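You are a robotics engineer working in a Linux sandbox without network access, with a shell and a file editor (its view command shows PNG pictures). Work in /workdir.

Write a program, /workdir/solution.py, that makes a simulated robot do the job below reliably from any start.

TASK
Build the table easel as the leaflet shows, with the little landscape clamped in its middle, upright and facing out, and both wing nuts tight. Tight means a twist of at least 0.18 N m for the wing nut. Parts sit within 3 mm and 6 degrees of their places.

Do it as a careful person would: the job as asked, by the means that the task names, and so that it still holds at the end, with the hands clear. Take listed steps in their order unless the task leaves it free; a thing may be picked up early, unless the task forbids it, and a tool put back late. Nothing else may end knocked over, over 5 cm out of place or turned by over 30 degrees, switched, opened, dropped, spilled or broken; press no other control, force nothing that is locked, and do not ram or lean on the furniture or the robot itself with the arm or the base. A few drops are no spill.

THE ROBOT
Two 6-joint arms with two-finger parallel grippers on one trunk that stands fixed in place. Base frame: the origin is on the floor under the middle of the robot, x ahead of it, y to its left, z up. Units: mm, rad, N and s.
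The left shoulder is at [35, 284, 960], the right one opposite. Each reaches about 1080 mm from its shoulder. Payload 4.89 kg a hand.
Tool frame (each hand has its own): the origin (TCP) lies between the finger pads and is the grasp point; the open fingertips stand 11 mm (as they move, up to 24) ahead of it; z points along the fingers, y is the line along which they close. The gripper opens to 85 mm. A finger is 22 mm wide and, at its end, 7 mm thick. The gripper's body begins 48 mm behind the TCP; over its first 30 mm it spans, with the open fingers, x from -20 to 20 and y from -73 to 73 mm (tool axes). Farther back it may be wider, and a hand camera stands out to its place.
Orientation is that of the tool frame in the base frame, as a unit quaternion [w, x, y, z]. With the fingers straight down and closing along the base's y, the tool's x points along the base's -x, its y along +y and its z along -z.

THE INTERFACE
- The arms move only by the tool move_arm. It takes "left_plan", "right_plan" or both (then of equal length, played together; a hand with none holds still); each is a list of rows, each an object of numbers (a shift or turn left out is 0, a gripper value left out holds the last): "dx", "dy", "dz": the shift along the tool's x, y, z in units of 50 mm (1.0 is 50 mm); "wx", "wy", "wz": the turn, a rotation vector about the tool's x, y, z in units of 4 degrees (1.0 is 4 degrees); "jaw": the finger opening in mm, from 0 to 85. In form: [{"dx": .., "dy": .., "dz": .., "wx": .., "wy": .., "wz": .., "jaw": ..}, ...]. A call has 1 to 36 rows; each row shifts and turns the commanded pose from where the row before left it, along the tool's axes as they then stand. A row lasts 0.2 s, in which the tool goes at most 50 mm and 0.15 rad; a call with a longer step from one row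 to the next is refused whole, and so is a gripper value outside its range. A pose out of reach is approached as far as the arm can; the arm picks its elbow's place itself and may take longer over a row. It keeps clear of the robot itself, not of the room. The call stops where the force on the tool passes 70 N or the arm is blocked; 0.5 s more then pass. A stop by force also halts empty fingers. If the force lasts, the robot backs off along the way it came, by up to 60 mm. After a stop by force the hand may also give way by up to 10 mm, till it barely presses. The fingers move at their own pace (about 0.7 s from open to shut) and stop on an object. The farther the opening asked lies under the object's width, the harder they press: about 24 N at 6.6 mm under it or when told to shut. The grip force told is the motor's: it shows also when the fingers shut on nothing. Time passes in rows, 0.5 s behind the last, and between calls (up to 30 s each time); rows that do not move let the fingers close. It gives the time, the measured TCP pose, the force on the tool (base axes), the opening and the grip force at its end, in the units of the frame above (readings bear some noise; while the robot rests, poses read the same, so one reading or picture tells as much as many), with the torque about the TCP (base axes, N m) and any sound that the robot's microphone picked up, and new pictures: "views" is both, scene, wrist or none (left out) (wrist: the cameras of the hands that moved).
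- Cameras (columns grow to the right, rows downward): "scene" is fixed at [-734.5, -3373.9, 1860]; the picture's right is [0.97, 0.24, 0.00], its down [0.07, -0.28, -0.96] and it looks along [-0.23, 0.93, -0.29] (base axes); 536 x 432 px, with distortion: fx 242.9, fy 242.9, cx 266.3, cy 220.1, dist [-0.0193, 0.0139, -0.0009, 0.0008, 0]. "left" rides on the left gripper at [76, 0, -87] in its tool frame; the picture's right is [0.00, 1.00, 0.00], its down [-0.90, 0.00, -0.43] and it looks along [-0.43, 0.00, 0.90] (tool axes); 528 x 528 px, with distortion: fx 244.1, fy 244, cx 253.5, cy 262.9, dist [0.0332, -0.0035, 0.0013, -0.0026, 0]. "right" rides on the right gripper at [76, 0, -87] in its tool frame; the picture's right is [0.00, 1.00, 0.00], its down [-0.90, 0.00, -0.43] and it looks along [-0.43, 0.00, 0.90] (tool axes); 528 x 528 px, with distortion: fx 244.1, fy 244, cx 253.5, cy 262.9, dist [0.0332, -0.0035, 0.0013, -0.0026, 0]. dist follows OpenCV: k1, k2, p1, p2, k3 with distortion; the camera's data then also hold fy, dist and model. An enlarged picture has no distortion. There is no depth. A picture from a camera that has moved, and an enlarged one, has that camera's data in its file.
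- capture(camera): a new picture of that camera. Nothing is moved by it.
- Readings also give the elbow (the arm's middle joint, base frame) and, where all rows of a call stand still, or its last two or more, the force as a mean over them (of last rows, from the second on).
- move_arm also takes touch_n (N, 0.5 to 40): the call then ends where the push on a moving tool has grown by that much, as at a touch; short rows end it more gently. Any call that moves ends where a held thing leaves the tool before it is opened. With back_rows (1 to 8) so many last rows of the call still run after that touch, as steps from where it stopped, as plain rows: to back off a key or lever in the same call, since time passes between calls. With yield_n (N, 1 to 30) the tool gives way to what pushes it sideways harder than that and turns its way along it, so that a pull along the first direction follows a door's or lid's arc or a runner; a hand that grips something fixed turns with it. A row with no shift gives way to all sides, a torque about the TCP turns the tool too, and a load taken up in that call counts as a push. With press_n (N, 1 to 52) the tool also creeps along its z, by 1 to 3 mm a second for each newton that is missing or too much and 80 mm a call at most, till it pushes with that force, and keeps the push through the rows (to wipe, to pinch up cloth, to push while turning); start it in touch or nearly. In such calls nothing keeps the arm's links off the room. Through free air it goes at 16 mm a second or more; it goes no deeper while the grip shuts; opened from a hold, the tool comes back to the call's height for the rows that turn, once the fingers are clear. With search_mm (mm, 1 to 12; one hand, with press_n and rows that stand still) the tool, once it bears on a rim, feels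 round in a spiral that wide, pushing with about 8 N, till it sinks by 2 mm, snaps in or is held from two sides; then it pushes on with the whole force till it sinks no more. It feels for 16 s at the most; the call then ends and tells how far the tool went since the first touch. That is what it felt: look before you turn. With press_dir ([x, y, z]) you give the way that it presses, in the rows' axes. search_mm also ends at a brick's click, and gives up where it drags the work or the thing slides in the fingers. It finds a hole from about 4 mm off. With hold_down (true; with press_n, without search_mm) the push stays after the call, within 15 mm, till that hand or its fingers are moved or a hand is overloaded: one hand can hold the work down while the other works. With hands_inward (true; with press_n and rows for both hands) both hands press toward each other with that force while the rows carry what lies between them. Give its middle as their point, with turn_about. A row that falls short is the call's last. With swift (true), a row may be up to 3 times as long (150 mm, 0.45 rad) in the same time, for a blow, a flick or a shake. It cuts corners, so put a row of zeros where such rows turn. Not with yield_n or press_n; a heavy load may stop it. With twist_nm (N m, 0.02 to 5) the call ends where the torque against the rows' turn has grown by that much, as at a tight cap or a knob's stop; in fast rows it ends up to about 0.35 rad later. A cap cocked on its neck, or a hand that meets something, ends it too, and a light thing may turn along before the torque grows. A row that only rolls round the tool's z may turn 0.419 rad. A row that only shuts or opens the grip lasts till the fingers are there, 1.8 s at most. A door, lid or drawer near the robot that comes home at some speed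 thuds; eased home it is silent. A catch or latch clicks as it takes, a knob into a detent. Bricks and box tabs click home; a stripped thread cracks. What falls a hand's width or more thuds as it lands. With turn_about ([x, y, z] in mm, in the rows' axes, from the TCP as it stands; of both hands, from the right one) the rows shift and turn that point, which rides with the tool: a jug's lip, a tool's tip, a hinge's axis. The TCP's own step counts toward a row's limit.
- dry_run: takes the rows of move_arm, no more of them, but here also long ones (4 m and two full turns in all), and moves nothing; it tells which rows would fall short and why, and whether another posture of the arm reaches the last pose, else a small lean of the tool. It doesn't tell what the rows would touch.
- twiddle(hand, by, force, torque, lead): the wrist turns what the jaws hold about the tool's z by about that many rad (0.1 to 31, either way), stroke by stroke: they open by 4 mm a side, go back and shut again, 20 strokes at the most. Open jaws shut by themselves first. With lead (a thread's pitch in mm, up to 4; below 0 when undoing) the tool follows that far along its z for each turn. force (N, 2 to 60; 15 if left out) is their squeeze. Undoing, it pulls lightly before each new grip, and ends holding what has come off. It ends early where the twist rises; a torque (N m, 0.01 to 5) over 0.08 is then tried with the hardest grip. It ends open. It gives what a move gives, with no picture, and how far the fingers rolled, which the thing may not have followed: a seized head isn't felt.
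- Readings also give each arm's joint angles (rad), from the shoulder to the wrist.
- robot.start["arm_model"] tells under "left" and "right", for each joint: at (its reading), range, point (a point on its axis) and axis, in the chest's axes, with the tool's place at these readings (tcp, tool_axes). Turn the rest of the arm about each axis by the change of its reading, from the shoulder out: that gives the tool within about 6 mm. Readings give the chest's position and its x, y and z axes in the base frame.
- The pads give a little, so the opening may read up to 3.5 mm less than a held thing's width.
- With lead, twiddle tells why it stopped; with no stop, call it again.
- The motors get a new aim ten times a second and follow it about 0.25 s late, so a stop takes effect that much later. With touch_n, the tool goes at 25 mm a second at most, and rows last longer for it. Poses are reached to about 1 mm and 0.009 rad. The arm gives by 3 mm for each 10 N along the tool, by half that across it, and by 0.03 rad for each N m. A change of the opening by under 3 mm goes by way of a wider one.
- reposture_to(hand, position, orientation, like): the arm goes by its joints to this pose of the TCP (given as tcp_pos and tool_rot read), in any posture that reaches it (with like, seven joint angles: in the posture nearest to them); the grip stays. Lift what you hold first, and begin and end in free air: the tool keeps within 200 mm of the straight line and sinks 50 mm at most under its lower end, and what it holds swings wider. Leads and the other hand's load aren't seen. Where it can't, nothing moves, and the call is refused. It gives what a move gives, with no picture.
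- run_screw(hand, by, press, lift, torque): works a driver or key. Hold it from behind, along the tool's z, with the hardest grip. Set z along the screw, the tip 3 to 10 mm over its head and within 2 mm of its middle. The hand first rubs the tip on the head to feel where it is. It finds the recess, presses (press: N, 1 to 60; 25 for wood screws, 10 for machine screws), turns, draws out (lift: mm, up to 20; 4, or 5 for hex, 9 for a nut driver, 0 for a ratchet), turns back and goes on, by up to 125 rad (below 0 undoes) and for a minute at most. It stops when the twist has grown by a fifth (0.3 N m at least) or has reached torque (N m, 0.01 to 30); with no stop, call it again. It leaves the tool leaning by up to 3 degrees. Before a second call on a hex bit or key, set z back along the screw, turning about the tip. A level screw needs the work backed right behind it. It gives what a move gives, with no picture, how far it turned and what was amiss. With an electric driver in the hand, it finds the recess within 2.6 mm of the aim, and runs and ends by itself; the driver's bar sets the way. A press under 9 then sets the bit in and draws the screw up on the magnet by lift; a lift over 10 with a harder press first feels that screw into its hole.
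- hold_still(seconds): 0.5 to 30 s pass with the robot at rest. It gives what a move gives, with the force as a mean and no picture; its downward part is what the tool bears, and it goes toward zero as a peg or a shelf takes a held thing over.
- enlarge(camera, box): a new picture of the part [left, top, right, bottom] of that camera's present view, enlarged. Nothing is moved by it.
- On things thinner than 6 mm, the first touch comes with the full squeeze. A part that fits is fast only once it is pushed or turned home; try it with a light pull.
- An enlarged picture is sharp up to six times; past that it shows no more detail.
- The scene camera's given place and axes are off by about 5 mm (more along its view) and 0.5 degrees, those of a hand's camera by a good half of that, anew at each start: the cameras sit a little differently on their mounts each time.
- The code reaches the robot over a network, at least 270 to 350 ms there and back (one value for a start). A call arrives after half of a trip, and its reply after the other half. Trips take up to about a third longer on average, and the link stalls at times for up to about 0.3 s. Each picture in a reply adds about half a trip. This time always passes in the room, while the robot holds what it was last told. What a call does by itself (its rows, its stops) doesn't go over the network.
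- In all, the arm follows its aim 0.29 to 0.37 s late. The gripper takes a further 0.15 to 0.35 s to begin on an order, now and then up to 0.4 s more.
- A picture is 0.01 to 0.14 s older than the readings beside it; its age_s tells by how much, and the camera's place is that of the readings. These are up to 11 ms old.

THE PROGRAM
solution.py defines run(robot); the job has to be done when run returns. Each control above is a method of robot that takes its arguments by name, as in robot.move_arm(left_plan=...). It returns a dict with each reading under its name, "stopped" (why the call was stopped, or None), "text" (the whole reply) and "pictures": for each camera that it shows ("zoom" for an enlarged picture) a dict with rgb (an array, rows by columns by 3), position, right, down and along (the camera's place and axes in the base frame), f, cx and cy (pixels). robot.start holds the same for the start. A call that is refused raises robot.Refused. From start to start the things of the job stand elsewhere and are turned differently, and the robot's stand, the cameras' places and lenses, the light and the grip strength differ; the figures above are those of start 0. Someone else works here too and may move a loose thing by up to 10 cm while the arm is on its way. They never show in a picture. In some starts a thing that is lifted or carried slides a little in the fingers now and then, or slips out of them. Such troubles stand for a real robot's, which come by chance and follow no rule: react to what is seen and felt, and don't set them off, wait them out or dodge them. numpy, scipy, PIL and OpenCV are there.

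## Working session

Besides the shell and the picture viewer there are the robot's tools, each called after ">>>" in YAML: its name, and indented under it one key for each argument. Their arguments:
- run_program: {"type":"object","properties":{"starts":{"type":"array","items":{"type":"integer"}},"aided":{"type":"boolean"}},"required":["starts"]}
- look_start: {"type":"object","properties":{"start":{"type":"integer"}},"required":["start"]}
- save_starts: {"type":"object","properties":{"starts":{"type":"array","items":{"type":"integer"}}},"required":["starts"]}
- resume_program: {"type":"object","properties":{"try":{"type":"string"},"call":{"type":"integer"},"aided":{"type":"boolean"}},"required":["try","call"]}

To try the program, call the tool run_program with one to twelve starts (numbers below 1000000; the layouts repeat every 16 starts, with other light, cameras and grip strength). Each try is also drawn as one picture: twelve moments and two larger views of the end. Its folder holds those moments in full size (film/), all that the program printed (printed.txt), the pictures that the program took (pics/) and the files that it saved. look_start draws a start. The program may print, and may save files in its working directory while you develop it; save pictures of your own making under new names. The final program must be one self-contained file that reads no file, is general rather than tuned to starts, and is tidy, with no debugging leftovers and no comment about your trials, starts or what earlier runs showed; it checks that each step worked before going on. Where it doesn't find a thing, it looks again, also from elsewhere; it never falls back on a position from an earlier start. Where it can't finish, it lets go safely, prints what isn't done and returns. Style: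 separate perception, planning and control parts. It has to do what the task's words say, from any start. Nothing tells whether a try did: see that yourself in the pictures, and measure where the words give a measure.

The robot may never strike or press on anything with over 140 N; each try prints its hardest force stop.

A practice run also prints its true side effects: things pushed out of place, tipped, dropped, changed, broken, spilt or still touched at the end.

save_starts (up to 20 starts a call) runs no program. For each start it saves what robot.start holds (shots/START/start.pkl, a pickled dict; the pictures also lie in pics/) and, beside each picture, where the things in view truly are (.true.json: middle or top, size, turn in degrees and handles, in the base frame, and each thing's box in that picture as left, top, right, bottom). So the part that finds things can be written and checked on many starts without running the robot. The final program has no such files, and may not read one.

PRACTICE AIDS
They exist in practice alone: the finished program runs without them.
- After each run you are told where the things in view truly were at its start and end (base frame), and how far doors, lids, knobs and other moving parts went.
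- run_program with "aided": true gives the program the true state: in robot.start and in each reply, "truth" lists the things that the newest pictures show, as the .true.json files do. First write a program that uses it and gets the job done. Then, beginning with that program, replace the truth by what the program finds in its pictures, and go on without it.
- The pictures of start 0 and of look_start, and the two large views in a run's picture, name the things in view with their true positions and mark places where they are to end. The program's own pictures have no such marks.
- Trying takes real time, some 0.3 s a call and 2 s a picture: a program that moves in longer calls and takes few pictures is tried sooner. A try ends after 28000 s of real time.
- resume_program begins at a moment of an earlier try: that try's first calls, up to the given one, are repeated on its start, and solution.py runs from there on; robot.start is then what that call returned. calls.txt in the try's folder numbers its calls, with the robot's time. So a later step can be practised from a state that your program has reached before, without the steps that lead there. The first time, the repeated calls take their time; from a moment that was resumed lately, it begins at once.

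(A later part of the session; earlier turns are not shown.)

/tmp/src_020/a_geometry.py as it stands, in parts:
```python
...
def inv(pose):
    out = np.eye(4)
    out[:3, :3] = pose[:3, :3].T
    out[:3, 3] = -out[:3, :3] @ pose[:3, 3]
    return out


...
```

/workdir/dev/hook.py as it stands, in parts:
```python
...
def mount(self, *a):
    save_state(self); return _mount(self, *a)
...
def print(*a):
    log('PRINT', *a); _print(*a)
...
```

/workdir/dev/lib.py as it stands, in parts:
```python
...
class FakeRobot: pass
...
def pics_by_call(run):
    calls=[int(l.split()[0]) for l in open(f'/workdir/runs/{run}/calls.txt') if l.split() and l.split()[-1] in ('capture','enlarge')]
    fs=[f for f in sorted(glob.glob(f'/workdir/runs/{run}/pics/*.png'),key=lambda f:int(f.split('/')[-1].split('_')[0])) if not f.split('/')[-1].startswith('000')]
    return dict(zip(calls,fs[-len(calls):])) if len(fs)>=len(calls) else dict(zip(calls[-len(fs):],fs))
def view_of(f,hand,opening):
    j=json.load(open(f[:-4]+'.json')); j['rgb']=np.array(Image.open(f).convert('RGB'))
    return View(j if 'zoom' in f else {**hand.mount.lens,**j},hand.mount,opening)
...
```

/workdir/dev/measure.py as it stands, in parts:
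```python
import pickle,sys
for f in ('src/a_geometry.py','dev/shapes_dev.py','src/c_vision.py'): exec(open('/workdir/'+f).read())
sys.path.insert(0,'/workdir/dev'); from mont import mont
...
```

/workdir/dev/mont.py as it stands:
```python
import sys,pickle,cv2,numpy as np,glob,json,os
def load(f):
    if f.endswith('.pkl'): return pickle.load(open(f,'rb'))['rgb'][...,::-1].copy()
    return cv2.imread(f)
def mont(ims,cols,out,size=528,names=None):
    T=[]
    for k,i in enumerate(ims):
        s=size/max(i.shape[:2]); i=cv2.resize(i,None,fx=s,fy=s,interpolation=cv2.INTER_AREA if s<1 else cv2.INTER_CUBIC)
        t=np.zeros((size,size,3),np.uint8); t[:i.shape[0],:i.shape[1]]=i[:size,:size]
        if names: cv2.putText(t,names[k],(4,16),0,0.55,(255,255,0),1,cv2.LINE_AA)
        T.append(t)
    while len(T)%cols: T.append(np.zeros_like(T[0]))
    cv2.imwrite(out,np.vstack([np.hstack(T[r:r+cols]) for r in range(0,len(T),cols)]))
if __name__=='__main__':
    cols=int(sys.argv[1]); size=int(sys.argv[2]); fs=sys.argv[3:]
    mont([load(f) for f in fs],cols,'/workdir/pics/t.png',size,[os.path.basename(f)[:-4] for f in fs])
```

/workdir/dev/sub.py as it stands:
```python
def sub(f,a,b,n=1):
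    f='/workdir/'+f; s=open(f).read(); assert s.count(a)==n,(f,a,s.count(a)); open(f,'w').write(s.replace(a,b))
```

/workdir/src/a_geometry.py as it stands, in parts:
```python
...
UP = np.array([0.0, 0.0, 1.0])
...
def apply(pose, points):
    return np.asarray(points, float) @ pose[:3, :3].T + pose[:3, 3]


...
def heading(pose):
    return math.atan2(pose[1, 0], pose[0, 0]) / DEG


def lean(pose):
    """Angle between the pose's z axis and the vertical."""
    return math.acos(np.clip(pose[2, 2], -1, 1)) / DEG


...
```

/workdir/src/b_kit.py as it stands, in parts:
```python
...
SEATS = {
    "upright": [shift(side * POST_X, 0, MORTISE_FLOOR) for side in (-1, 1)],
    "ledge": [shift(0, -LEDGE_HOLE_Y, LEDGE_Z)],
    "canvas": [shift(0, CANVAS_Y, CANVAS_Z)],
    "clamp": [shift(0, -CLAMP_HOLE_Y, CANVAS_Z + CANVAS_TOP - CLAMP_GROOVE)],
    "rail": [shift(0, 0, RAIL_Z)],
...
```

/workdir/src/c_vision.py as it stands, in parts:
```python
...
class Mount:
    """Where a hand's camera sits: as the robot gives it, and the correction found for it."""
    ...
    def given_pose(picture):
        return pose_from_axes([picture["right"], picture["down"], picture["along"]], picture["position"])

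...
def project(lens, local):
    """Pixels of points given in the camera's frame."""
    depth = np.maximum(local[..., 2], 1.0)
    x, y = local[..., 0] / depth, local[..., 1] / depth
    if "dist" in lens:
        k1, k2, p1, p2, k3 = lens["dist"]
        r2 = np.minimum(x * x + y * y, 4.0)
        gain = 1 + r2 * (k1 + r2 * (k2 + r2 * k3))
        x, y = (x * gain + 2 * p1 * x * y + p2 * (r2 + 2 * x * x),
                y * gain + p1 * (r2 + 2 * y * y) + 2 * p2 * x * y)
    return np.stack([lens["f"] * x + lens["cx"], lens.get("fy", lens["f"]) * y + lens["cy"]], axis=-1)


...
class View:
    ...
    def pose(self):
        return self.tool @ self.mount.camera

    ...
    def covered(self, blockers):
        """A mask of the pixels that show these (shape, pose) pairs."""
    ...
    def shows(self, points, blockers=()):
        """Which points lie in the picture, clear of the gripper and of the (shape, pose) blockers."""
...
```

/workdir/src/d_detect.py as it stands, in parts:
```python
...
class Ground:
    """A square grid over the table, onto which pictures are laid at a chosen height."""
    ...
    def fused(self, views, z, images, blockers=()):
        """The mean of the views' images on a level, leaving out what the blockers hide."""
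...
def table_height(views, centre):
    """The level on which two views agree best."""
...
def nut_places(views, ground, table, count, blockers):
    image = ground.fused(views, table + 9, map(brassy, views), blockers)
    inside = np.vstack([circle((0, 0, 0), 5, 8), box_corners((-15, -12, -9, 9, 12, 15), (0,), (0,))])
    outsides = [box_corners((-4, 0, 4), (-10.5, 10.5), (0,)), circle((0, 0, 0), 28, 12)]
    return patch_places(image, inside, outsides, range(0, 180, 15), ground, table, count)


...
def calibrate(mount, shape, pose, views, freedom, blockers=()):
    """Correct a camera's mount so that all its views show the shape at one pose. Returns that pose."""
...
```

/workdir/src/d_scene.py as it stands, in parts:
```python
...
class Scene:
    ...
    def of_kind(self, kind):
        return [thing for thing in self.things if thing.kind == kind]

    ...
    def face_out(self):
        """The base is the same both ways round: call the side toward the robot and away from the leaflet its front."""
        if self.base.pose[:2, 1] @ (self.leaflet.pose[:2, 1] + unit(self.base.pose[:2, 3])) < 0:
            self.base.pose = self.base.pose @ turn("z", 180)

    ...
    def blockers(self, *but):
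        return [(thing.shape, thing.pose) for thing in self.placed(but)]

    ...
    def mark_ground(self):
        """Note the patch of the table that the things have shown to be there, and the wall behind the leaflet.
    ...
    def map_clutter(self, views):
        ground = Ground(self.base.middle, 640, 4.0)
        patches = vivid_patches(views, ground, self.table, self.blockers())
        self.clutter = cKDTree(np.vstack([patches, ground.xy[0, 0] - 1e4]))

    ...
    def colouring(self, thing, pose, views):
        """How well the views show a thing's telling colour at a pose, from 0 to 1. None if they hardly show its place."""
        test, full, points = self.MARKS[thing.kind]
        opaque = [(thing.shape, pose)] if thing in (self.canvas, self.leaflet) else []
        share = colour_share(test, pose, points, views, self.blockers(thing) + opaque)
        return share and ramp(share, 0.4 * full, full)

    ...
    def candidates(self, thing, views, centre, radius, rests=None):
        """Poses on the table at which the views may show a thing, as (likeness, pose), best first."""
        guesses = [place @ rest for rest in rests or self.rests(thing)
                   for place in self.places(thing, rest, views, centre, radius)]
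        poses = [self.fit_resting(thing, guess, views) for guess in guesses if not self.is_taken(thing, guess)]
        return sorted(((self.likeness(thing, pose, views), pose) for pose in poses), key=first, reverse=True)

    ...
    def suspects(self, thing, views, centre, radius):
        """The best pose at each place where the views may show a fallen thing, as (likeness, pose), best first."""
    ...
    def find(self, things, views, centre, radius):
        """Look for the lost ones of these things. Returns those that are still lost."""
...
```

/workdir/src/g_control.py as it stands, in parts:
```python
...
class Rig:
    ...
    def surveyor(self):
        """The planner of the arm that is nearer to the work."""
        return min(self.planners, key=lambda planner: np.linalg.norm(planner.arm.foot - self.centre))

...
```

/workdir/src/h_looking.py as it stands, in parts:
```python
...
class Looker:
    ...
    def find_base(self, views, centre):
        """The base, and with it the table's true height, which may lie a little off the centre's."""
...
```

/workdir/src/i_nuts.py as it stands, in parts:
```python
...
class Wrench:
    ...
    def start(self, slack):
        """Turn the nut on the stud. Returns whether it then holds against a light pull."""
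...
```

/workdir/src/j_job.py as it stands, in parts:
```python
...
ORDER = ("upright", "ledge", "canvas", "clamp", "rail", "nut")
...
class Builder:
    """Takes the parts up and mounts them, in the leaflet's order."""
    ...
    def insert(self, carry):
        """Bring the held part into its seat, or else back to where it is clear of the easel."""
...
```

>>> run_program:
  starts: [1004,1005,1006,1007,1008,1009,1010,1011,1012,1013,1014,1015]

```text
start 1004: the program ran to its end; ended at 974 s after 340 calls; force stops 0; side effects: none; picture: runs/044_start1004/film.png
truly, at the start (base frame, mm): easel base middle [687.0, 57.0, 741.0], turned -41.0 degrees; easel upright middle [544.0, 123.0, 727.0], turned -44.0 degrees; easel upright middle [553.0, 218.0, 727.0], turned -46.0 degrees; dark easel ledge middle [589.0, -88.0, 735.0], turned -40.0 degrees; little landscape middle [955.0, -35.0, 791.0], turned -48.0 degrees; pale easel clamp middle [867.0, -150.0, 732.0], turned -48.0 degrees; head rail middle [762.0, -221.0, 727.0], turned -42.0 degrees; wing nut middle [734.0, -307.0, 729.0], turned -133.0 degrees; wing nut middle [845.0, -39.0, 729.0], turned -38.0 degrees; leaflet middle [914.0, 223.0, 853.0], turned -47.0 degrees; brass thumb nut middle [829.0, -349.0, 735.0], turned -45.0 degrees; brass thumb nut middle [866.0, -387.0, 735.0], turned -45.0 degrees
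truly, at the end (base frame, mm): easel base middle [686.0, 56.0, 741.0], turned -43.0 degrees; easel upright middle [725.0, 18.0, 859.0], turned -43.0 degrees; easel upright middle [646.0, 93.0, 859.0], turned 137.0 degrees; dark easel ledge middle [680.0, 50.0, 797.0], turned -43.0 degrees; little landscape middle [672.0, 41.0, 863.0], turned -43.0 degrees; pale easel clamp middle [678.0, 48.0, 933.0], turned -43.0 degrees; head rail middle [685.0, 55.0, 978.0], turned 136.0 degrees; wing nut middle [725.0, 18.0, 994.0], turned 134.0 degrees; wing nut middle [646.0, 93.0, 994.0], turned 114.0 degrees
the nut slipped out of the fingers
The easel is built.

start 1005: the program ran to its end; ended at 1032 s after 334 calls; force stops 0; side effects: none; picture: runs/044_start1005/film.png
truly, at the start (base frame, mm): easel base middle [707.0, 46.0, 741.0], turned 32.0 degrees; easel upright middle [560.0, 125.0, 727.0], turned -43.0 degrees; easel upright middle [445.0, 139.0, 727.0], turned -46.0 degrees; dark easel ledge middle [582.0, -123.0, 735.0], turned -41.0 degrees; little landscape middle [942.0, -66.0, 791.0], turned -33.0 degrees; pale easel clamp middle [825.0, -163.0, 732.0], turned -46.0 degrees; head rail middle [745.0, -244.0, 727.0], turned -49.0 degrees; wing nut middle [704.0, -284.0, 729.0], turned -158.0 degrees; wing nut middle [750.0, -368.0, 729.0], turned -27.0 degrees; brass thumb nut middle [829.0, -349.0, 735.0], turned -45.0 degrees; brass thumb nut middle [866.0, -387.0, 735.0], turned -45.0 degrees; fittings board middle [885.0, -406.0, 728.0], turned -45.0 degrees; fibre washer middle [903.0, -424.0, 739.0], turned -45.0 degrees; orange oil study middle [965.0, -348.0, 776.0], turned -45.0 degrees; leaflet middle [875.0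, 243.0, 853.0], turned -40.0 degrees; fibre washer middle [938.0, -459.0, 739.0], turned -45.0 degrees
truly, at the end (base frame, mm): easel base middle [709.0, 45.0, 741.0], turned 32.0 degrees; easel upright middle [662.0, 17.0, 860.0], turned 32.0 degrees; easel upright middle [755.0, 75.0, 860.0], turned 32.0 degrees; dark easel ledge middle [704.0, 53.0, 797.0], turned -148.0 degrees; little landscape middle [698.0, 63.0, 863.0], turned -148.0 degrees; pale easel clamp middle [703.0, 55.0, 933.0], turned -148.0 degrees; head rail middle [708.0, 47.0, 978.0], turned 33.0 degrees; wing nut middle [704.0, -284.0, 729.0], turned -158.0 degrees; wing nut middle [750.0, -368.0, 729.0], turned -27.0 degrees
the clamp slipped out of the fingers
the rail slipped out of the fingers
the nut is lost
the nut is lost
the nut is lost
the nut is lost
the nut is lost
the nut is lost
the nut could not be mounted
Not done: nut not mounted; nut not mounted

start 1006: the program ran to its end; ended at 760 s after 292 calls; force stops 0; side effects: none; picture: runs/044_start1006/film.png
truly, at the start (base frame, mm): easel base middle [425.0, -508.0, 741.0], turned 104.0 degrees; easel upright middle [370.0, -347.0, 727.0], turned -90.0 degrees; easel upright middle [315.0, -295.0, 727.0], turned -91.0 degrees; dark easel ledge middle [262.0, -606.0, 735.0], turned -90.0 degrees; little landscape middle [484.0, -735.0, 791.0], turned -90.0 degrees; pale easel clamp middle [365.0, -787.0, 732.0], turned -116.0 degrees; head rail middle [548.0, -734.0, 727.0], turned 98.0 degrees; wing nut middle [188.0, -663.0, 729.0], turned 102.0 degrees; wing nut middle [183.0, -767.0, 729.0], turned -65.0 degrees; orange oil study middle [336.0, -978.0, 776.0], turned -90.0 degrees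; brass thumb nut middle [239.0, -936.0, 735.0], turned -90.0 degrees; brass thumb nut middle [239.0, -883.0, 735.0], turned -90.0 degrees; fibre washer middle [239.0, -988.0, 739.0], turned -90.0 degrees; fittings board middle [239.0, -963.0, 728.0], turned -90.0 degrees; green oil study middle [372.0, -978.0, 776.0], turned -90.0 degrees; fibre washer middle [239.0, -1038.0, 739.0], turned -90.0 degrees
truly, at the end (base frame, mm): easel base middle [425.0, -508.0, 741.0], turned 104.0 degrees; easel upright middle [411.0, -455.0, 859.0], turned 104.0 degrees; easel upright middle [438.0, -561.0, 859.0], turned 104.0 degrees; dark easel ledge middle [417.0, -510.0, 797.0], turned -76.0 degrees; little landscape middle [405.0, -513.0, 863.0], turned -76.0 degrees; pale easel clamp middle [414.0, -510.0, 933.0], turned -76.0 degrees; head rail middle [423.0, -508.0, 978.0], turned -76.0 degrees; wing nut middle [437.0, -561.0, 994.0], turned -102.0 degrees; wing nut middle [410.0, -455.0, 994.0], turned 99.0 degrees
The easel is built.

start 1007: the program ran to its end; ended at 782 s after 298 calls; force stops 0; side effects: none; picture: runs/044_start1007/film.png
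truly, at the start (base frame, mm): easel base middle [476.0, -500.0, 741.0], turned -90.0 degrees; easel upright middle [415.0, -352.0, 727.0], turned -88.0 degrees; easel upright middle [402.0, -277.0, 727.0], turned -87.0 degrees; dark easel ledge middle [284.0, -529.0, 735.0], turned -69.0 degrees; little landscape middle [568.0, -762.0, 791.0], turned -81.0 degrees; pale easel clamp middle [457.0, -715.0, 732.0], turned -116.0 degrees; head rail middle [237.0, -752.0, 727.0], turned 79.0 degrees; wing nut middle [335.0, -742.0, 729.0], turned -59.0 degrees; wing nut middle [426.0, -839.0, 729.0], turned -103.0 degrees; brass thumb nut middle [289.0, -936.0, 735.0], turned -90.0 degrees; brass thumb nut middle [289.0, -883.0, 735.0], turned -90.0 degrees; fibre washer middle [289.0, -988.0, 739.0], turned -90.0 degrees; orange oil study middle [386.0, -978.0, 776.0], turned -90.0 degrees; fittings board middle [289.0, -963.0, 728.0], turned -90.0 degrees; fibre washer middle [289.0, -1038.0, 739.0], turned -90.0 degrees; green oil study middle [422.0, -978.0, 776.0], turned -90.0 degrees
truly, at the end (base frame, mm): easel base middle [477.0, -499.0, 741.0], turned -89.0 degrees; easel upright middle [477.0, -554.0, 859.0], turned 90.0 degrees; easel upright middle [477.0, -444.0, 859.0], turned 91.0 degrees; dark easel ledge middle [468.0, -499.0, 797.0], turned -90.0 degrees; little landscape middle [457.0, -498.0, 863.0], turned -90.0 degrees; pale easel clamp middle [466.0, -499.0, 933.0], turned -90.0 degrees; head rail middle [477.0, -498.0, 978.0], turned -90.0 degrees; wing nut middle [477.0, -445.0, 994.0], turned 88.0 degrees; wing nut middle [477.0, -553.0, 994.0], turned 91.0 degrees
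The easel is built.

start 1008: the program ran to its end; ended at 829 s after 310 calls; force stops 0; side effects: none; picture: runs/044_start1008/film.png
truly, at the start (base frame, mm): easel base middle [694.0, 40.0, 741.0], turned -40.0 degrees; easel upright middle [537.0, 112.0, 727.0], turned -49.0 degrees; easel upright middle [448.0, 138.0, 727.0], turned -44.0 degrees; dark easel ledge middle [562.0, -71.0, 735.0], turned -30.0 degrees; little landscape middle [897.0, -72.0, 791.0], turned -56.0 degrees; pale easel clamp middle [802.0, -156.0, 732.0], turned -43.0 degrees; head rail middle [703.0, -225.0, 727.0], turned -51.0 degrees; wing nut middle [898.0, -264.0, 729.0], turned 57.0 degrees; wing nut middle [902.0, -197.0, 729.0], turned 46.0 degrees; brass thumb nut middle [829.0, -349.0, 735.0], turned -45.0 degrees; leaflet middle [886.0, 231.0, 853.0], turned -47.0 degrees; brass thumb nut middle [866.0, -387.0, 735.0], turned -45.0 degrees; fittings board middle [885.0, -406.0, 728.0], turned -45.0 degrees; fibre washer middle [903.0, -424.0, 739.0], turned -45.0 degrees; orange oil study middle [965.0, -348.0, 776.0], turned -45.0 degrees; green oil study middle [990.0, -322.0, 776.0], turned -45.0 degrees
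truly, at the end (base frame, mm): easel base middle [694.0, 39.0, 741.0], turned -40.0 degrees; easel upright middle [652.0, 75.0, 859.0], turned -40.0 degrees; easel upright middle [736.0, 4.0, 859.0], turned -40.0 degrees; dark easel ledge middle [689.0, 33.0, 797.0], turned -40.0 degrees; little landscape middle [680.0, 25.0, 863.0], turned -40.0 degrees; pale easel clamp middle [687.0, 32.0, 933.0], turned -40.0 degrees; head rail middle [694.0, 40.0, 978.0], turned 140.0 degrees; wing nut middle [736.0, 4.0, 994.0], turned -38.0 degrees; wing nut middle [652.0, 75.0, 994.0], turned 141.0 degrees
the fingers missed the upright
The easel is built.

start 1009: the program ran to its end; ended at 801 s after 287 calls; force stops 0; side effects: none; picture: runs/044_start1009/film.png
truly, at the start (base frame, mm): easel base middle [667.0, 28.0, 741.0], turned -50.0 degrees; easel upright middle [522.0, 99.0, 727.0], turned -44.0 degrees; easel upright middle [504.0, 182.0, 727.0], turned -41.0 degrees; dark easel ledge middle [562.0, -115.0, 735.0], turned -48.0 degrees; little landscape middle [864.0, -86.0, 791.0], turned -42.0 degrees; pale easel clamp middle [847.0, -192.0, 732.0], turned -47.0 degrees; head rail middle [748.0, -216.0, 727.0], turned -44.0 degrees; wing nut middle [827.0, 74.0, 729.0], turned 33.0 degrees; wing nut middle [694.0, -272.0, 729.0], turned 174.0 degrees; brass thumb nut middle [829.0, -349.0, 735.0], turned -45.0 degrees; leaflet middle [896.0, 240.0, 853.0], turned -39.0 degrees; brass thumb nut middle [866.0, -387.0, 735.0], turned -45.0 degrees
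truly, at the end (base frame, mm): easel base middle [668.0, 27.0, 741.0], turned -49.0 degrees; easel upright middle [632.0, 68.0, 859.0], turned -49.0 degrees; easel upright middle [704.0, -14.0, 859.0], turned 131.0 degrees; dark easel ledge middle [662.0, 21.0, 797.0], turned -49.0 degrees; little landscape middle [653.0, 13.0, 863.0], turned -49.0 degrees; pale easel clamp middle [660.0, 20.0, 933.0], turned -49.0 degrees; head rail middle [668.0, 27.0, 978.0], turned 132.0 degrees; wing nut middle [632.0, 68.0, 994.0], turned -159.0 degrees; wing nut middle [704.0, -14.0, 994.0], turned -50.0 degrees
The easel is built.

start 1010: the program ran to its end; ended at 911 s after 338 calls; force stops 0; side effects: none; picture: runs/044_start1010/film.png
truly, at the start (base frame, mm): easel base middle [497.0, -467.0, 741.0], turned -89.0 degrees; easel upright middle [374.0, -327.0, 727.0], turned -89.0 degrees; easel upright middle [409.0, -229.0, 727.0], turned -85.0 degrees; dark easel ledge middle [338.0, -489.0, 735.0], turned -96.0 degrees; little landscape middle [541.0, -680.0, 791.0], turned -86.0 degrees; pale easel clamp middle [424.0, -675.0, 732.0], turned -90.0 degrees; head rail middle [304.0, -670.0, 727.0], turned 158.0 degrees; wing nut middle [294.0, -754.0, 729.0], turned 170.0 degrees; wing nut middle [471.0, -790.0, 729.0], turned -48.0 degrees; leaflet middle [730.0, -429.0, 853.0], turned -98.0 degrees; canvas holder middle [541.0, -680.0, 730.0], turned -86.0 degrees
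truly, at the end (base frame, mm): easel base middle [496.0, -466.0, 741.0], turned -89.0 degrees; easel upright middle [495.0, -412.0, 859.0], turned -89.0 degrees; dark easel ledge middle [488.0, -467.0, 797.0], turned -89.0 degrees; little landscape middle [476.0, -467.0, 863.0], turned -89.0 degrees; pale easel clamp middle [486.0, -467.0, 933.0], turned -89.0 degrees; head rail middle [496.0, -466.0, 978.0], turned -90.0 degrees; wing nut middle [498.0, -521.0, 994.0], turned -93.0 degrees; wing nut middle [496.0, -412.0, 994.0], turned 97.0 degrees
The easel is built.

start 1011: the program ran to its end; ended at 751 s after 280 calls; force stops 0; side effects: none; picture: runs/044_start1011/film.png
truly, at the start (base frame, mm): easel base middle [541.0, -512.0, 741.0], turned 94.0 degrees; easel upright middle [406.0, -341.0, 727.0], turned -90.0 degrees; easel upright middle [364.0, -264.0, 727.0], turned -87.0 degrees; dark easel ledge middle [341.0, -492.0, 735.0], turned -100.0 degrees; little landscape middle [547.0, -777.0, 791.0], turned -72.0 degrees; pale easel clamp middle [437.0, -741.0, 732.0], turned -93.0 degrees; head rail middle [311.0, -695.0, 727.0], turned 86.0 degrees; wing nut middle [248.0, -798.0, 729.0], turned 80.0 degrees; wing nut middle [371.0, -705.0, 729.0], turned 122.0 degrees; brass thumb nut middle [289.0, -936.0, 735.0], turned -90.0 degrees; brass thumb nut middle [289.0, -883.0, 735.0], turned -90.0 degrees; fibre washer middle [289.0, -988.0, 739.0], turned -90.0 degrees; orange oil study middle [386.0, -978.0, 776.0], turned -90.0 degrees; fittings board middle [289.0, -963.0, 728.0], turned -90.0 degrees; fibre washer middle [289.0, -1038.0, 739.0], turned -90.0 degrees; green oil study middle [422.0, -978.0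, 776.0], turned -90.0 degrees
truly, at the end (base frame, mm): easel base middle [540.0, -512.0, 741.0], turned 94.0 degrees; easel upright middle [543.0, -567.0, 859.0], turned -86.0 degrees; easel upright middle [536.0, -458.0, 859.0], turned -86.0 degrees; dark easel ledge middle [531.0, -513.0, 797.0], turned -86.0 degrees; little landscape middle [520.0, -513.0, 863.0], turned -86.0 degrees; pale easel clamp middle [529.0, -513.0, 933.0], turned -86.0 degrees; head rail middle [538.0, -513.0, 978.0], turned -86.0 degrees; wing nut middle [543.0, -566.0, 994.0], turned -77.0 degrees; wing nut middle [535.0, -458.0, 994.0], turned -86.0 degrees
The easel is built.

start 1012: the program ran to its end; ended at 1062 s after 432 calls; force stops 0; side effects: none; picture: runs/044_start1012/film.png
truly, at the start (base frame, mm): easel base middle [745.0, 93.0, 741.0], turned -142.0 degrees; easel upright middle [511.0, 83.0, 727.0], turned -46.0 degrees; easel upright middle [499.0, 175.0, 727.0], turned -43.0 degrees; dark easel ledge middle [643.0, -38.0, 735.0], turned -44.0 degrees; little landscape middle [899.0, -91.0, 791.0], turned -32.0 degrees; pale easel clamp middle [845.0, -157.0, 732.0], turned -51.0 degrees; head rail middle [761.0, -217.0, 727.0], turned -47.0 degrees; wing nut middle [912.0, -10.0, 729.0], turned 118.0 degrees; wing nut middle [685.0, -292.0, 729.0], turned 22.0 degrees; leaflet middle [868.0, 288.0, 853.0], turned -45.0 degrees; brass thumb nut middle [829.0, -349.0, 735.0], turned -45.0 degrees
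truly, at the end (base frame, mm): easel base middle [739.0, 97.0, 741.0], turned -142.0 degrees; easel upright middle [782.0, 130.0, 859.0], turned -142.0 degrees; easel upright middle [695.0, 64.0, 859.0], turned -142.0 degrees; dark easel ledge middle [733.0, 104.0, 797.0], turned -142.0 degrees; little landscape middle [725.0, 112.0, 863.0], turned -143.0 degrees; pale easel clamp middle [732.0, 106.0, 933.0], turned -143.0 degrees; head rail middle [738.0, 98.0, 978.0], turned 37.0 degrees; wing nut middle [781.0, 131.0, 994.0], turned 77.0 degrees; wing nut middle [695.0, 64.0, 994.0], turned 155.0 degrees
the upright does not sit in the fingers as it should
the canvas does not go in
the canvas does not go in
The easel is built.

start 1013: the program ran to its end; ended at 804 s after 302 calls; force stops 0; side effects: none; picture: runs/044_start1013/film.png
truly, at the start (base frame, mm): easel base middle [696.0, 44.0, 741.0], turned -41.0 degrees; easel upright middle [503.0, 71.0, 727.0], turned -42.0 degrees; easel upright middle [509.0, 207.0, 727.0], turned -40.0 degrees; dark easel ledge middle [573.0, -97.0, 735.0], turned -56.0 degrees; little landscape middle [920.0, -102.0, 791.0], turned -56.0 degrees; pale easel clamp middle [813.0, -145.0, 732.0], turned -50.0 degrees; head rail middle [765.0, -248.0, 727.0], turned -59.0 degrees; wing nut middle [885.0, -262.0, 729.0], turned -13.0 degrees; wing nut middle [751.0, -329.0, 729.0], turned -16.0 degrees; brass thumb nut middle [829.0, -349.0, 735.0], turned -45.0 degrees; brass thumb nut middle [866.0, -386.0, 735.0], turned -45.0 degrees; fittings board middle [885.0, -406.0, 728.0], turned -45.0 degrees; fibre washer middle [903.0, -423.0, 739.0], turned -45.0 degrees; orange oil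 study middle [965.0, -348.0, 776.0], turned -45.0 degrees; green oil study middle [990.0, -322.0, 776.0], turned -45.0 degrees; leaflet middle [912.0, 263.0, 853.0], turned -47.0 degrees
truly, at the end (base frame, mm): easel base middle [698.0, 39.0, 741.0], turned -41.0 degrees; easel upright middle [656.0, 75.0, 859.0], turned -41.0 degrees; easel upright middle [739.0, 3.0, 859.0], turned 139.0 degrees; dark easel ledge middle [692.0, 33.0, 797.0], turned -41.0 degrees; little landscape middle [683.0, 25.0, 863.0], turned -41.0 degrees; pale easel clamp middle [690.0, 31.0, 933.0], turned -41.0 degrees; head rail middle [696.0, 38.0, 978.0], turned 139.0 degrees; wing nut middle [656.0, 74.0, 994.0], turned 141.0 degrees; wing nut middle [739.0, 3.0, 994.0], turned 136.0 degrees
the nut slipped out of the fingers
The easel is built.

start 1014: the program ran to its end; ended at 920 s after 326 calls; force stops 0; side effects: none; picture: runs/044_start1014/film.png
truly, at the start (base frame, mm): easel base middle [700.0, 43.0, 741.0], turned -49.0 degrees; easel upright middle [522.0, 101.0, 727.0], turned -47.0 degrees; easel upright middle [511.0, 196.0, 727.0], turned -50.0 degrees; dark easel ledge middle [570.0, -55.0, 735.0], turned -52.0 degrees; little landscape middle [909.0, -76.0, 791.0], turned -26.0 degrees; pale easel clamp middle [791.0, -173.0, 732.0], turned -44.0 degrees; head rail middle [719.0, -233.0, 727.0], turned 144.0 degrees; wing nut middle [563.0, -169.0, 729.0], turned 2.0 degrees; wing nut middle [867.0, -304.0, 729.0], turned -24.0 degrees; leaflet middle [905.0, 209.0, 853.0], turned -57.0 degrees; brass thumb nut middle [829.0, -349.0, 735.0], turned -45.0 degrees
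truly, at the end (base frame, mm): easel base middle [701.0, 40.0, 741.0], turned -48.0 degrees; easel upright middle [664.0, 80.0, 859.0], turned -49.0 degrees; easel upright middle [737.0, -2.0, 859.0], turned 132.0 degrees; dark easel ledge middle [694.0, 34.0, 797.0], turned -48.0 degrees; little landscape middle [685.0, 27.0, 863.0], turned -49.0 degrees; pale easel clamp middle [693.0, 32.0, 933.0], turned -49.0 degrees; head rail middle [700.0, 39.0, 978.0], turned -49.0 degrees; wing nut middle [737.0, -2.0, 994.0], turned -81.0 degrees; wing nut middle [664.0, 80.0, 994.0], turned 103.0 degrees
the fingers missed the upright
The easel is built.

start 1015: the program ran to its end; ended at 768 s after 276 calls; force stops 0; side effects: none; picture: runs/044_start1015/film.png
truly, at the start (base frame, mm): easel base middle [684.0, 38.0, 741.0], turned -51.0 degrees; easel upright middle [552.0, 127.0, 727.0], turned -45.0 degrees; easel upright middle [523.0, 215.0, 727.0], turned -51.0 degrees; dark easel ledge middle [469.0, -66.0, 735.0], turned -45.0 degrees; little landscape middle [910.0, -63.0, 791.0], turned -44.0 degrees; pale easel clamp middle [857.0, -172.0, 732.0], turned -61.0 degrees; head rail middle [695.0, -171.0, 727.0], turned -141.0 degrees; wing nut middle [555.0, -13.0, 729.0], turned -41.0 degrees; wing nut middle [775.0, -228.0, 729.0], turned -28.0 degrees; leaflet middle [908.0, 180.0, 853.0], turned -37.0 degrees; brass thumb nut middle [829.0, -349.0, 735.0], turned -45.0 degrees; brass thumb nut middle [866.0, -386.0, 735.0], turned -45.0 degrees; fittings board middle [885.0, -406.0, 728.0], turned -45.0 degrees; fibre washer middle [903.0, -423.0, 739.0], turned -45.0 degrees; orange oil study middle [965.0, -348.0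, 776.0], turned -45.0 degrees
truly, at the end (base frame, mm): easel base middle [684.0, 36.0, 741.0], turned -54.0 degrees; easel upright middle [651.0, 80.0, 859.0], turned -53.0 degrees; easel upright middle [716.0, -8.0, 859.0], turned -53.0 degrees; dark easel ledge middle [677.0, 31.0, 797.0], turned -54.0 degrees; little landscape middle [668.0, 24.0, 863.0], turned -54.0 degrees; pale easel clamp middle [675.0, 30.0, 933.0], turned -54.0 degrees; head rail middle [684.0, 36.0, 978.0], turned 127.0 degrees; wing nut middle [715.0, -8.0, 994.0], turned 134.0 degrees; wing nut middle [651.0, 79.0, 994.0], turned 52.0 degrees
The easel is built.
```

```bash
cd /workdir; cp solution.py solution_044.py; rm -rf src_044; cp -r src src_044; ls runs/044_start1005; ls runs/044_start1005/pics | head -60 | tr '\n' ' '; head -40 runs/044_start1005/calls.txt | cut -c1-100 | tr '\n' ';'; df -h /workdir | tail -1
```

```text
calls.txt
film
film.png
pics
printed.txt
solution.py
000_left.json 000_left.png 000_right.json 000_right.png 000_scene.json 000_scene.png 004_right.json 004_right.png 006_right.json 006_right.png 009_right.json 009_right.png 013_right.json 013_right.png 016_right.json 016_right.png 019_right.json 019_right.png 022_right.json 022_right.png 023_zoom.json 023_zoom.png 026_right.json 026_right.png 027_zoom.json 027_zoom.png 031_right.json 031_right.png 032_zoom.json 032_zoom.png 035_right.json 035_right.png 036_zoom.json 036_zoom.png 038_right.json 038_right.png 040_zoom.json 040_zoom.png 043_right.json 043_right.png 045_right.json 045_right.png 048_right.json 048_right.png 050_right.json 050_right.png 053_right.json 053_right.png 057_right.json 057_right.png 061_zoom.json 061_zoom.png 069_right.json 069_right.png 070_zoom.json 070_zoom.png 080_right.json 080_right.png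 083_zoom.json 083_zoom.png 1 4.6 s move_arm;2 7.5 s move_arm;3 7.8 s capture;4 10.4 s move_arm;5 10.7 s capture;6 18.1 s move_arm;7 18.5 s capture;8 27.0 s move_arm;9 30.5 s move_arm;10 30.9 s capture;11 36.0 s move_arm;12 36.4 s capture;13 41.2 s move_arm;14 41.5 s capture;15 47.9 s move_arm;16 48.3 s capture;17 48.8 s enlarge;18 53.5 s move_arm;19 53.8 s capture;20 54.3 s enlarge;21 62.8 s move_arm;22 66.1 s move_arm;23 66.4 s capture;24 66.9 s enlarge;25 72.2 s move_arm;26 72.6 s capture;27 73.1 s enlarge;28 77.0 s move_arm;29 77.4 s capture;30 78.0 s enlarge;31 100.2 s move_arm;32 100.6 s capture;33 103.5 s move_arm;34 103.8 s capture;35 107.1 s move_arm;36 107.4 s capture;37 110.5 s move_arm;38 110.9 s capture;39 116.4 s move_arm;40 116.7 s capture;/dev/vda        252G  4.6G   77G   6% /
```

```bash
cd /workdir/dev; export OMP_NUM_THREADS=1; cat > r4.py <<'EOF'
from lib import *
run=sys.argv[1]; P=np.array(eval(sys.argv[2]),float); lo,hi=int(sys.argv[3]),int(sys.argv[4]); R=float(sys.argv[5]) if len(sys.argv)>5 else 70
ims=[]
for n,f in pics_by_call(run).items():
    if not lo<=n<=hi: continue
    j=json.load(open(f[:-4]+'.json')); im=cv2.imread(f); loc=apply(inv(Mount.given_pose(j)),P); px=project(j,loc)
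    if loc[2]<20 or not (0<px[0]<im.shape[1] and 0<px[1]<im.shape[0]): continue
    r=max(int(R*j['f']/loc[2]),8); c=cv2.getRectSubPix(im,(2*r,2*r),tuple(px)); c=cv2.resize(c,(200,200),interpolation=cv2.INTER_CUBIC)
    cv2.putText(c,str(n)+f.split('_')[-1][0],(3,14),0,.5,(0,0,255),1); ims.append(c)
print(len(ims)); ims=ims[:30]; ims+= [0*ims[0]]*(-len(ims)%6)
cv2.imwrite('/workdir/pics/t.png',np.vstack([np.hstack(ims[i:i+6]) for i in range(0,len(ims),6)]))
EOF
python3 r4.py 044_start1005 '(750,-368,729)' 1 300 110; tail -50 ../runs/044_start1005/calls.txt | cut -c1-100 | tr '\n' ';'
```

```text
27
285 857.2 s move_arm;286 860.6 s move_arm;287 861.0 s capture;288 866.5 s move_arm;289 866.9 s capture;290 870.3 s move_arm;291 870.6 s capture;292 875.4 s move_arm;293 875.8 s capture;294 877.8 s move_arm;295 878.2 s capture;296 886.7 s move_arm;297 889.5 s move_arm;298 889.8 s capture;299 898.2 s move_arm;300 898.5 s capture;301 906.5 s move_arm;302 906.8 s capture;303 915.2 s move_arm;304 918.7 s move_arm;305 919.0 s capture;306 924.5 s move_arm;307 924.9 s capture;308 946.8 s move_arm;309 947.1 s enlarge;310 949.9 s move_arm;311 950.3 s enlarge;312 956.2 s move_arm;313 956.5 s enlarge;314 961.5 s move_arm;315 961.9 s enlarge;316 967.8 s move_arm;317 968.2 s capture;318 971.2 s move_arm;319 971.5 s capture;320 973.6 s move_arm;321 974.0 s capture;322 982.5 s move_arm;323 985.3 s move_arm;324 985.7 s capture;325 994.2 s move_arm;326 994.5 s capture;327 1002.4 s move_arm;328 1002.8 s capture;329 1011.2 s move_arm;330 1014.5 s move_arm;331 1014.8 s capture;332 1020.3 s move_arm;333 1020.7 s capture;334 1032.1 s move_arm;
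```

View /workdir/pics/t.png

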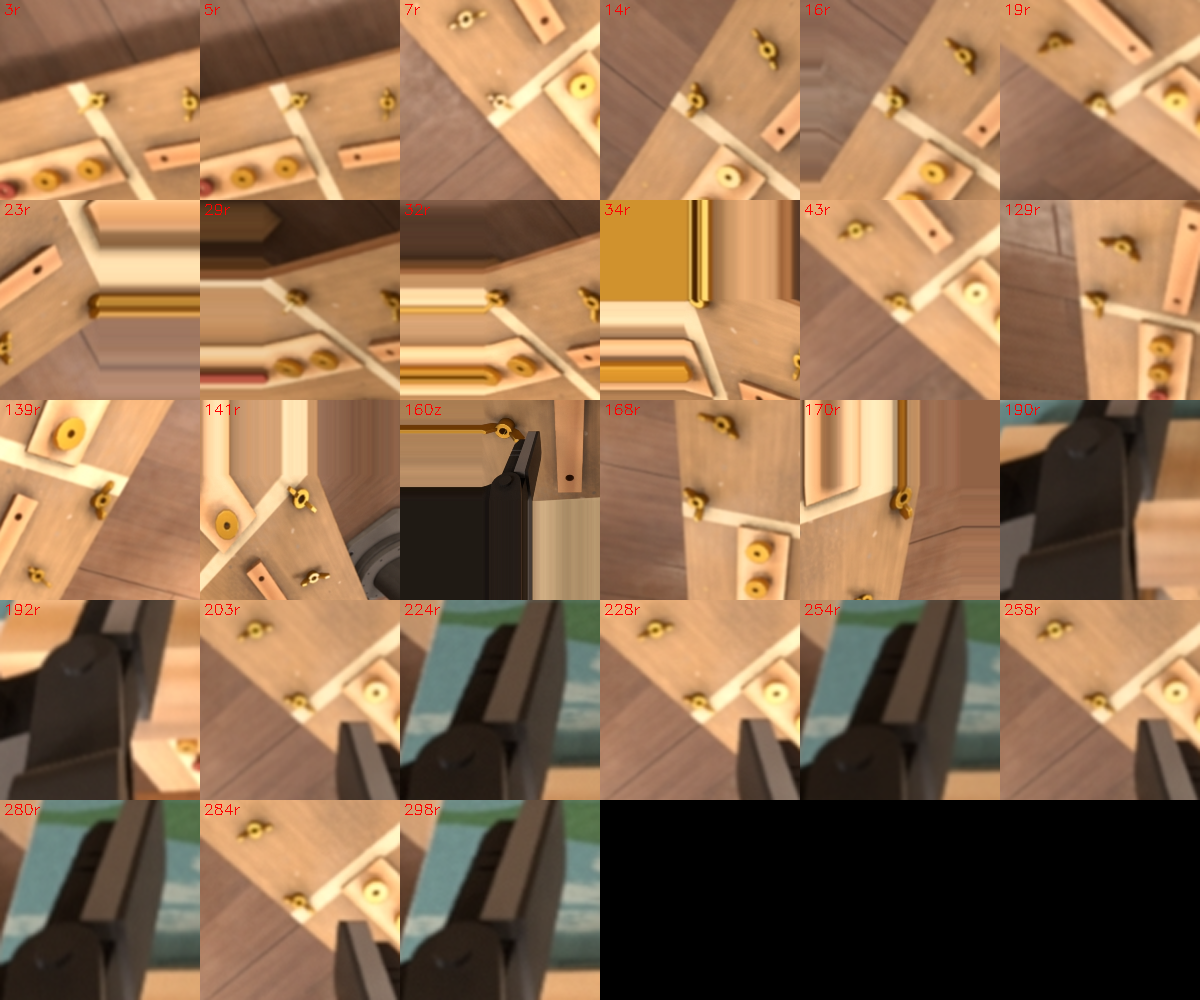

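```bash
cd /workdir/dev; export OMP_NUM_THREADS=1; cat >> lib.py <<'EOF'
def replay_survey(run, find=True):
    """Builder + wide views of a run's survey, from its saved pictures."""
    s=int(run.split('start')[1]); robot=FakeRobot(); robot.start=pickle.load(open(f'/workdir/shots/{s%16}/start.pkl','rb'))
    for c in ('left','right'):
        j=json.load(open(f'/workdir/runs/{run}/pics/000_{c}.json')); robot.start['pictures'][c].update({k:j[k] for k in ('f','fy','cx','cy','dist') if k in j})
    b=Builder(robot); sc=b.scene; pl=b.rig.surveyor(); P=list(pics_by_call(run).items())
    iz=[i for i,(n,f) in enumerate(P) if 'zoom' in f]; z=[iz[0]]
    while len(z)<5 and z[-1]+2 in iz: z.append(z[-1]+2)
    V=lambda i:view_of(P[i][1],pl.hand,85)
    views=[V(i) for i in range(z[0]-1)]; level=table_height(views[:2],b.rig.centre-280*UP); centre=np.r_[b.rig.centre[:2],level]
    pl.hand.mount.table_colour=None
    b.looker.find_base(views,centre)
    b.looker.look_around_base=lambda p:([V(i-1) for i in z],[V(i) for i in z])
    views+=b.looker.calibrate(pl); sc.table=sc.base.pose[2,3]
    more=[V(i) for i in range(z[-1]+1,iz[len(z)])]
    if find: sc.find([t for t in sc.things if t is not sc.holder and t.kind!='nut'],views,centre,560)
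    return b,views,more,centre
EOF
cat > r5.py <<'EOF'
from lib import *
b,views,more,centre=replay_survey(sys.argv[1]); sc=b.scene
print(sc.table,sc.base.middle,len(views),len(more),views[0].mount.table_colour)
nut=sc.of_kind('nut')[0]
g=Ground(centre,560); image=g.fused(views,sc.table+9,map(brassy,views),sc.blockers(nut))
for p in nut_places(views,g,sc.table,12,sc.blockers(nut)): print('place',p[:3,3],heading(p))
for l,p in sc.candidates(nut,views,centre,560): print('%.2f'%l,p[:3,3],heading(p),sc.colouring(nut,p,views))
cv2.imwrite('/workdir/pics/t.png',cv2.resize(np.uint8(np.clip(image*400,0,255)),None,fx=2,fy=2))
EOF
python3 r5.py 044_start1005
```

```text
720.1165797383279 [706.07  46.04 741.62] 11 6 [ 0.3  -0.37]
place [ 703.2  -283.    720.12] 29.999999999999996
place [1050.7  -175.5   720.12] 150.0
place [1098.2  -328.    720.12] 165.0
place [ 748.2  -368.    720.12] 150.0
place [1163.2  -265.5   720.12] 119.99999999999999
place [1095.7  -185.5   720.12] 165.0
place [ 865.7  -385.5   720.12] 119.99999999999999
place [ 825.7  -348.    720.12] 150.0
place [ 958.2  -275.5   720.12] 0.0
place [1108.2  -123.    720.12] 29.999999999999996
place [1153.2  -153.    720.12] 14.999999999999998
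place [645.7  219.5  720.12] 59.99999999999999
0.82 [ 703.27 -284.76  720.12] 22.712633700662273 1.0
0.62 [ 748.49 -368.02  720.12] 153.46834585218355 1.0
0.36 [ 862.34 -390.45  720.12] 120.46974369875213 1.0
0.35 [1053.77 -175.48  720.12] 163.96767674273815 1.0
0.21 [1160.02 -267.31  720.12] 119.70265099843164 1.0
0.21 [1096.91 -185.84  720.12] 158.98716622697472 1.0
0.05 [1098.06 -328.65  720.12] 167.9372472500387 1.0
```

View /workdir/pics/t.png

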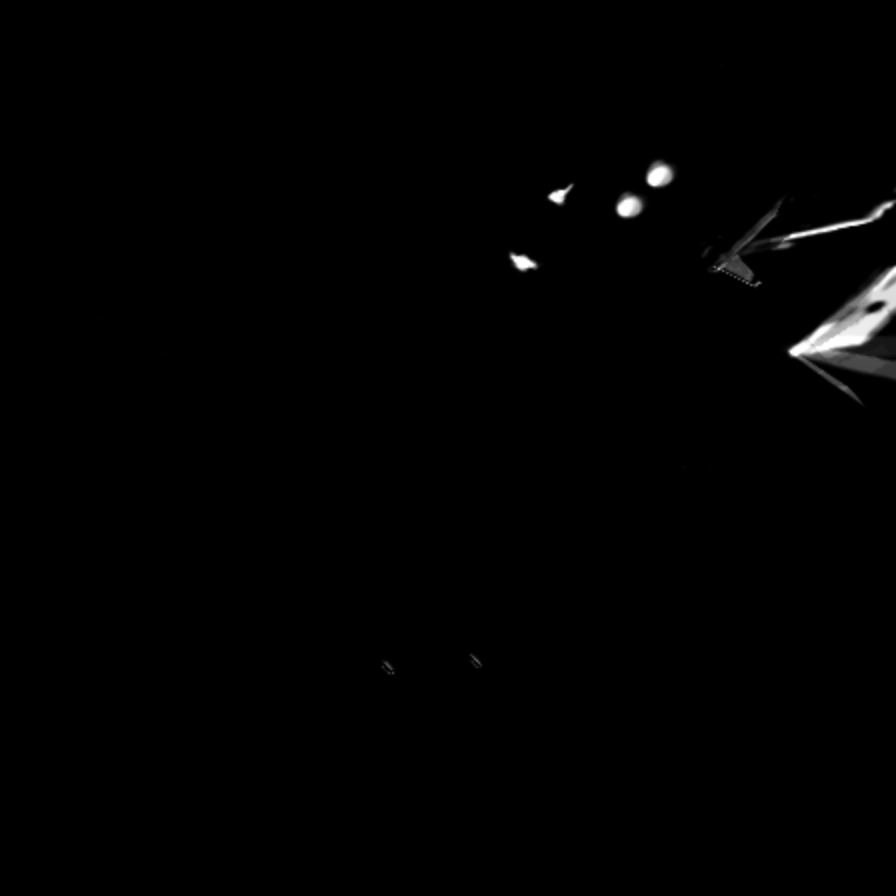

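```bash
cd /workdir/dev; export OMP_NUM_THREADS=1; cat > r6.py <<'EOF'
from lib import *
run='044_start1005'
b,views,more,centre=replay_survey(run); sc=b.scene; pl=b.rig.surveyor()
sc.find(sc.of_kind('nut')[:1],views,centre,560); sc.map_clutter(views+more); sc.mark_ground(); sc.face_out()
for k in ORDER[:-1]:
    for t,s in zip(sc.of_kind(k),SEATS[k]): t.pose,t.seat=sc.base.pose@s,s
P=pics_by_call(run); V=[view_of(P[n],pl.hand,40) for n in P if 316<=n<=333]
nut=sc.of_kind('nut')[1]
print([v.shows(np.array([[750,-368,729.]]),sc.blockers(nut))[0] for v in V])
g=Ground(sc.base.middle,560)
for p in nut_places(V,g,sc.table,12,sc.blockers(nut)): print('place',p[:3,3],heading(p))
for l,p in sc.suspects(nut,V,sc.base.middle,560): print('%.2f'%l,p[:3,3],lean(p))
print('survey views')
for l,p in sc.suspects(nut,views+more,sc.base.middle,560): print('%.2f'%l,p[:3,3],lean(p))
ims=[cv2.resize(np.asarray(v.lens['rgb'])[...,::-1],(330,330)) for v in V]; ims+=[0*ims[0]]*(-len(ims)%4)
cv2.imwrite('/workdir/pics/t.png',np.vstack([np.hstack(ims[i:i+4]) for i in range(0,len(ims),4)]))
EOF
python3 r6.py
```

```text
[np.False_, np.False_, np.False_, np.False_, np.False_, np.True_, np.False_, np.False_]
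survey views
0.61 [ 748.18 -367.94  720.12] 0.0
0.44 [ 812.91 -351.61  727.54] 90.0
0.47 [ 867.14 -382.39  720.12] 0.0
0.39 [1057.73 -165.06  727.54] 90.0
0.43 [1173.58 -232.04  727.54] 90.0
0.32 [1237.86 -312.94  727.54] 90.0
0.23 [1079.2  -328.07  727.54] 90.0
```

View /workdir/pics/t.png

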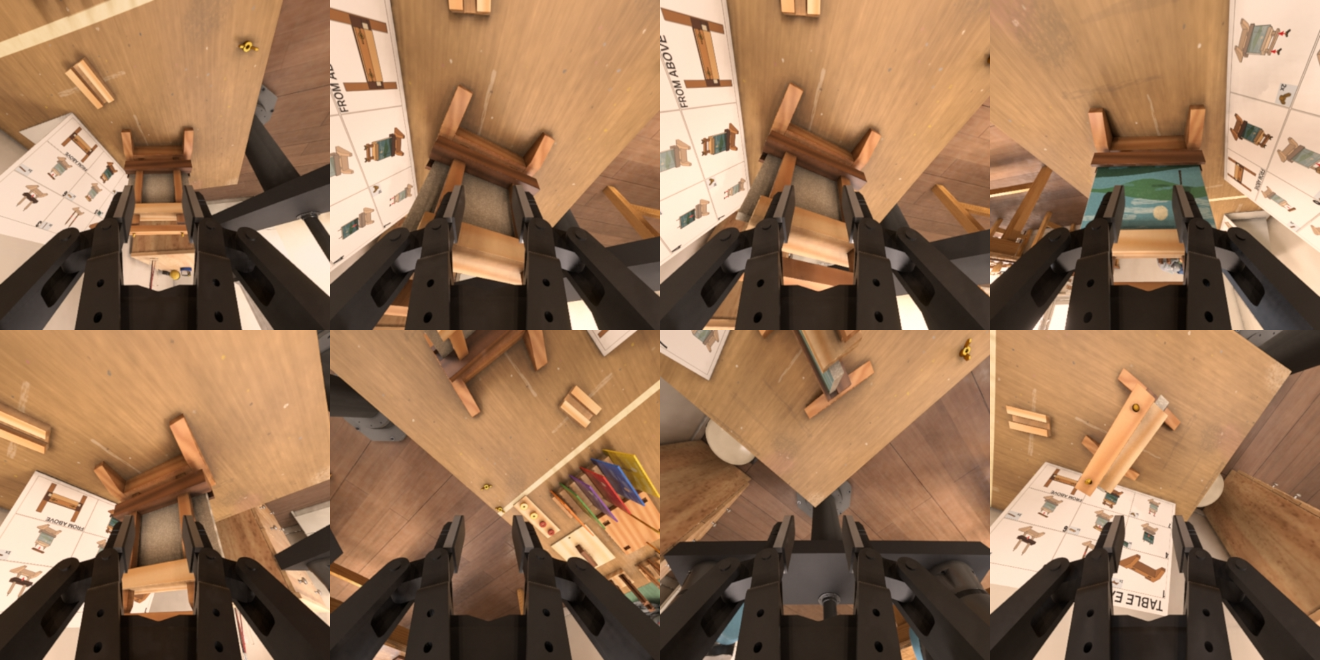

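```bash
cd /workdir/dev; export OMP_NUM_THREADS=1; cat >> r6.py <<'EOF'
print([round(float(v.covered(sc.blockers(nut)).mean()),2) for v in V])
EOF
python3 r6.py | tail -1
cat > /tmp/ed.py <<'EOF'
import sys; sys.path.insert(0,'/workdir/dev')
from sub import sub
sub('src/c_vision.py', '''        r2 = np.minimum(x * x + y * y, 4.0)
        gain = 1 + r2 * (k1 + r2 * (k2 + r2 * k3))
        x, y = (x * gain + 2 * p1 * x * y + p2 * (r2 + 2 * x * x),
                y * gain + p1 * (r2 + 2 * y * y) + 2 * p2 * x * y)
''', '''        r2 = np.minimum(x * x + y * y, 4.0)
        gain = 1 + r2 * (k1 + r2 * (k2 + r2 * k3)) + 2 * p1 * np.clip(y, -2, 2) + 2 * p2 * np.clip(x, -2, 2)
        x, y = x * gain + p2 * r2, y * gain + p1 * r2
''')
EOF
python3 /tmp/ed.py; python3 r6.py; python3 - <<'EOF'
from lib import *
P=pics_by_call('044_start1012'); print(' '.join(f"{n}{f.split('_')[-1][0]}" for n,f in P.items()))
EOF
```

```text
[0.19, 0.4, 0.37, 0.37, 0.32, 0.67, 0.06, 0.22]
[np.False_, np.False_, np.False_, np.False_, np.False_, np.True_, np.False_, np.False_]
place [1243.57 -303.96  720.12] 135.0
place [1056.07 -176.46  720.12] 150.0
place [ 746.07 -363.96  720.12] 150.0
place [1111.07 -186.46  720.12] 165.0
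place [1156.07 -241.46  720.12] 29.999999999999996
place [ 998.57 -321.46  720.12] 135.0
place [ 701.07 -281.46  720.12] 29.999999999999996
place [1258.57 -423.96  720.12] 135.0
place [ 861.07 -378.96  720.12] 165.0
place [ 823.57 -348.96  720.12] 135.0
0.58 [ 747.52 -365.34  720.12] 0.0
0.38 [1060.36 -167.66  727.54] 90.0
0.23 [1239.86 -308.1   732.52] 126.0
0.27 [1157.9  -245.56  732.52] 126.0
0.17 [ 992.41 -329.21  727.54] 90.0
0.13 [1109.76 -191.36  727.54] 90.0
survey views
0.60 [ 748.29 -368.    720.12] 0.0
0.49 [ 818.12 -357.33  727.54] 90.0
0.47 [ 867.14 -382.39  720.12] 0.0
0.39 [1057.73 -165.06  727.54] 90.0
0.40 [1146.01 -265.86  727.54] 90.0
0.23 [530.7  224.22 732.52] 126.0
0.28 [1236.79 -306.87  732.52] 126.0
[0.19, 0.4, 0.37, 0.37, 0.32, 0.06, 0.06, 0.22]
3l 5l 7l 10l 12l 14l 16l 17z 19l 20z 23l 24z 26l 27z 29l 30z 33z 39l 40z 42l 47z 49l 51l 53z 55z 57z 63l 64z 72l 74z 80l 81z 89l 92z 98l 99z 107l 110z 116l 121z 123z 130l 131z 137l 138z 144l 145z 151l 152z 158l 159z 165l 166z 173l 174z 180l 181z 187l 188z 194l 195z 201l 202z 208l 209z 216l 221z 223z 229l 230z 236l 237z 244l 246l 249r 250z 252r 253z 255r 256z 259r 260z 262r 263z 266z 272r 273z 280r 283z 289r 290z 297r 300z 307r 308z 358z 364r 369z 373z 379l 380z
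```

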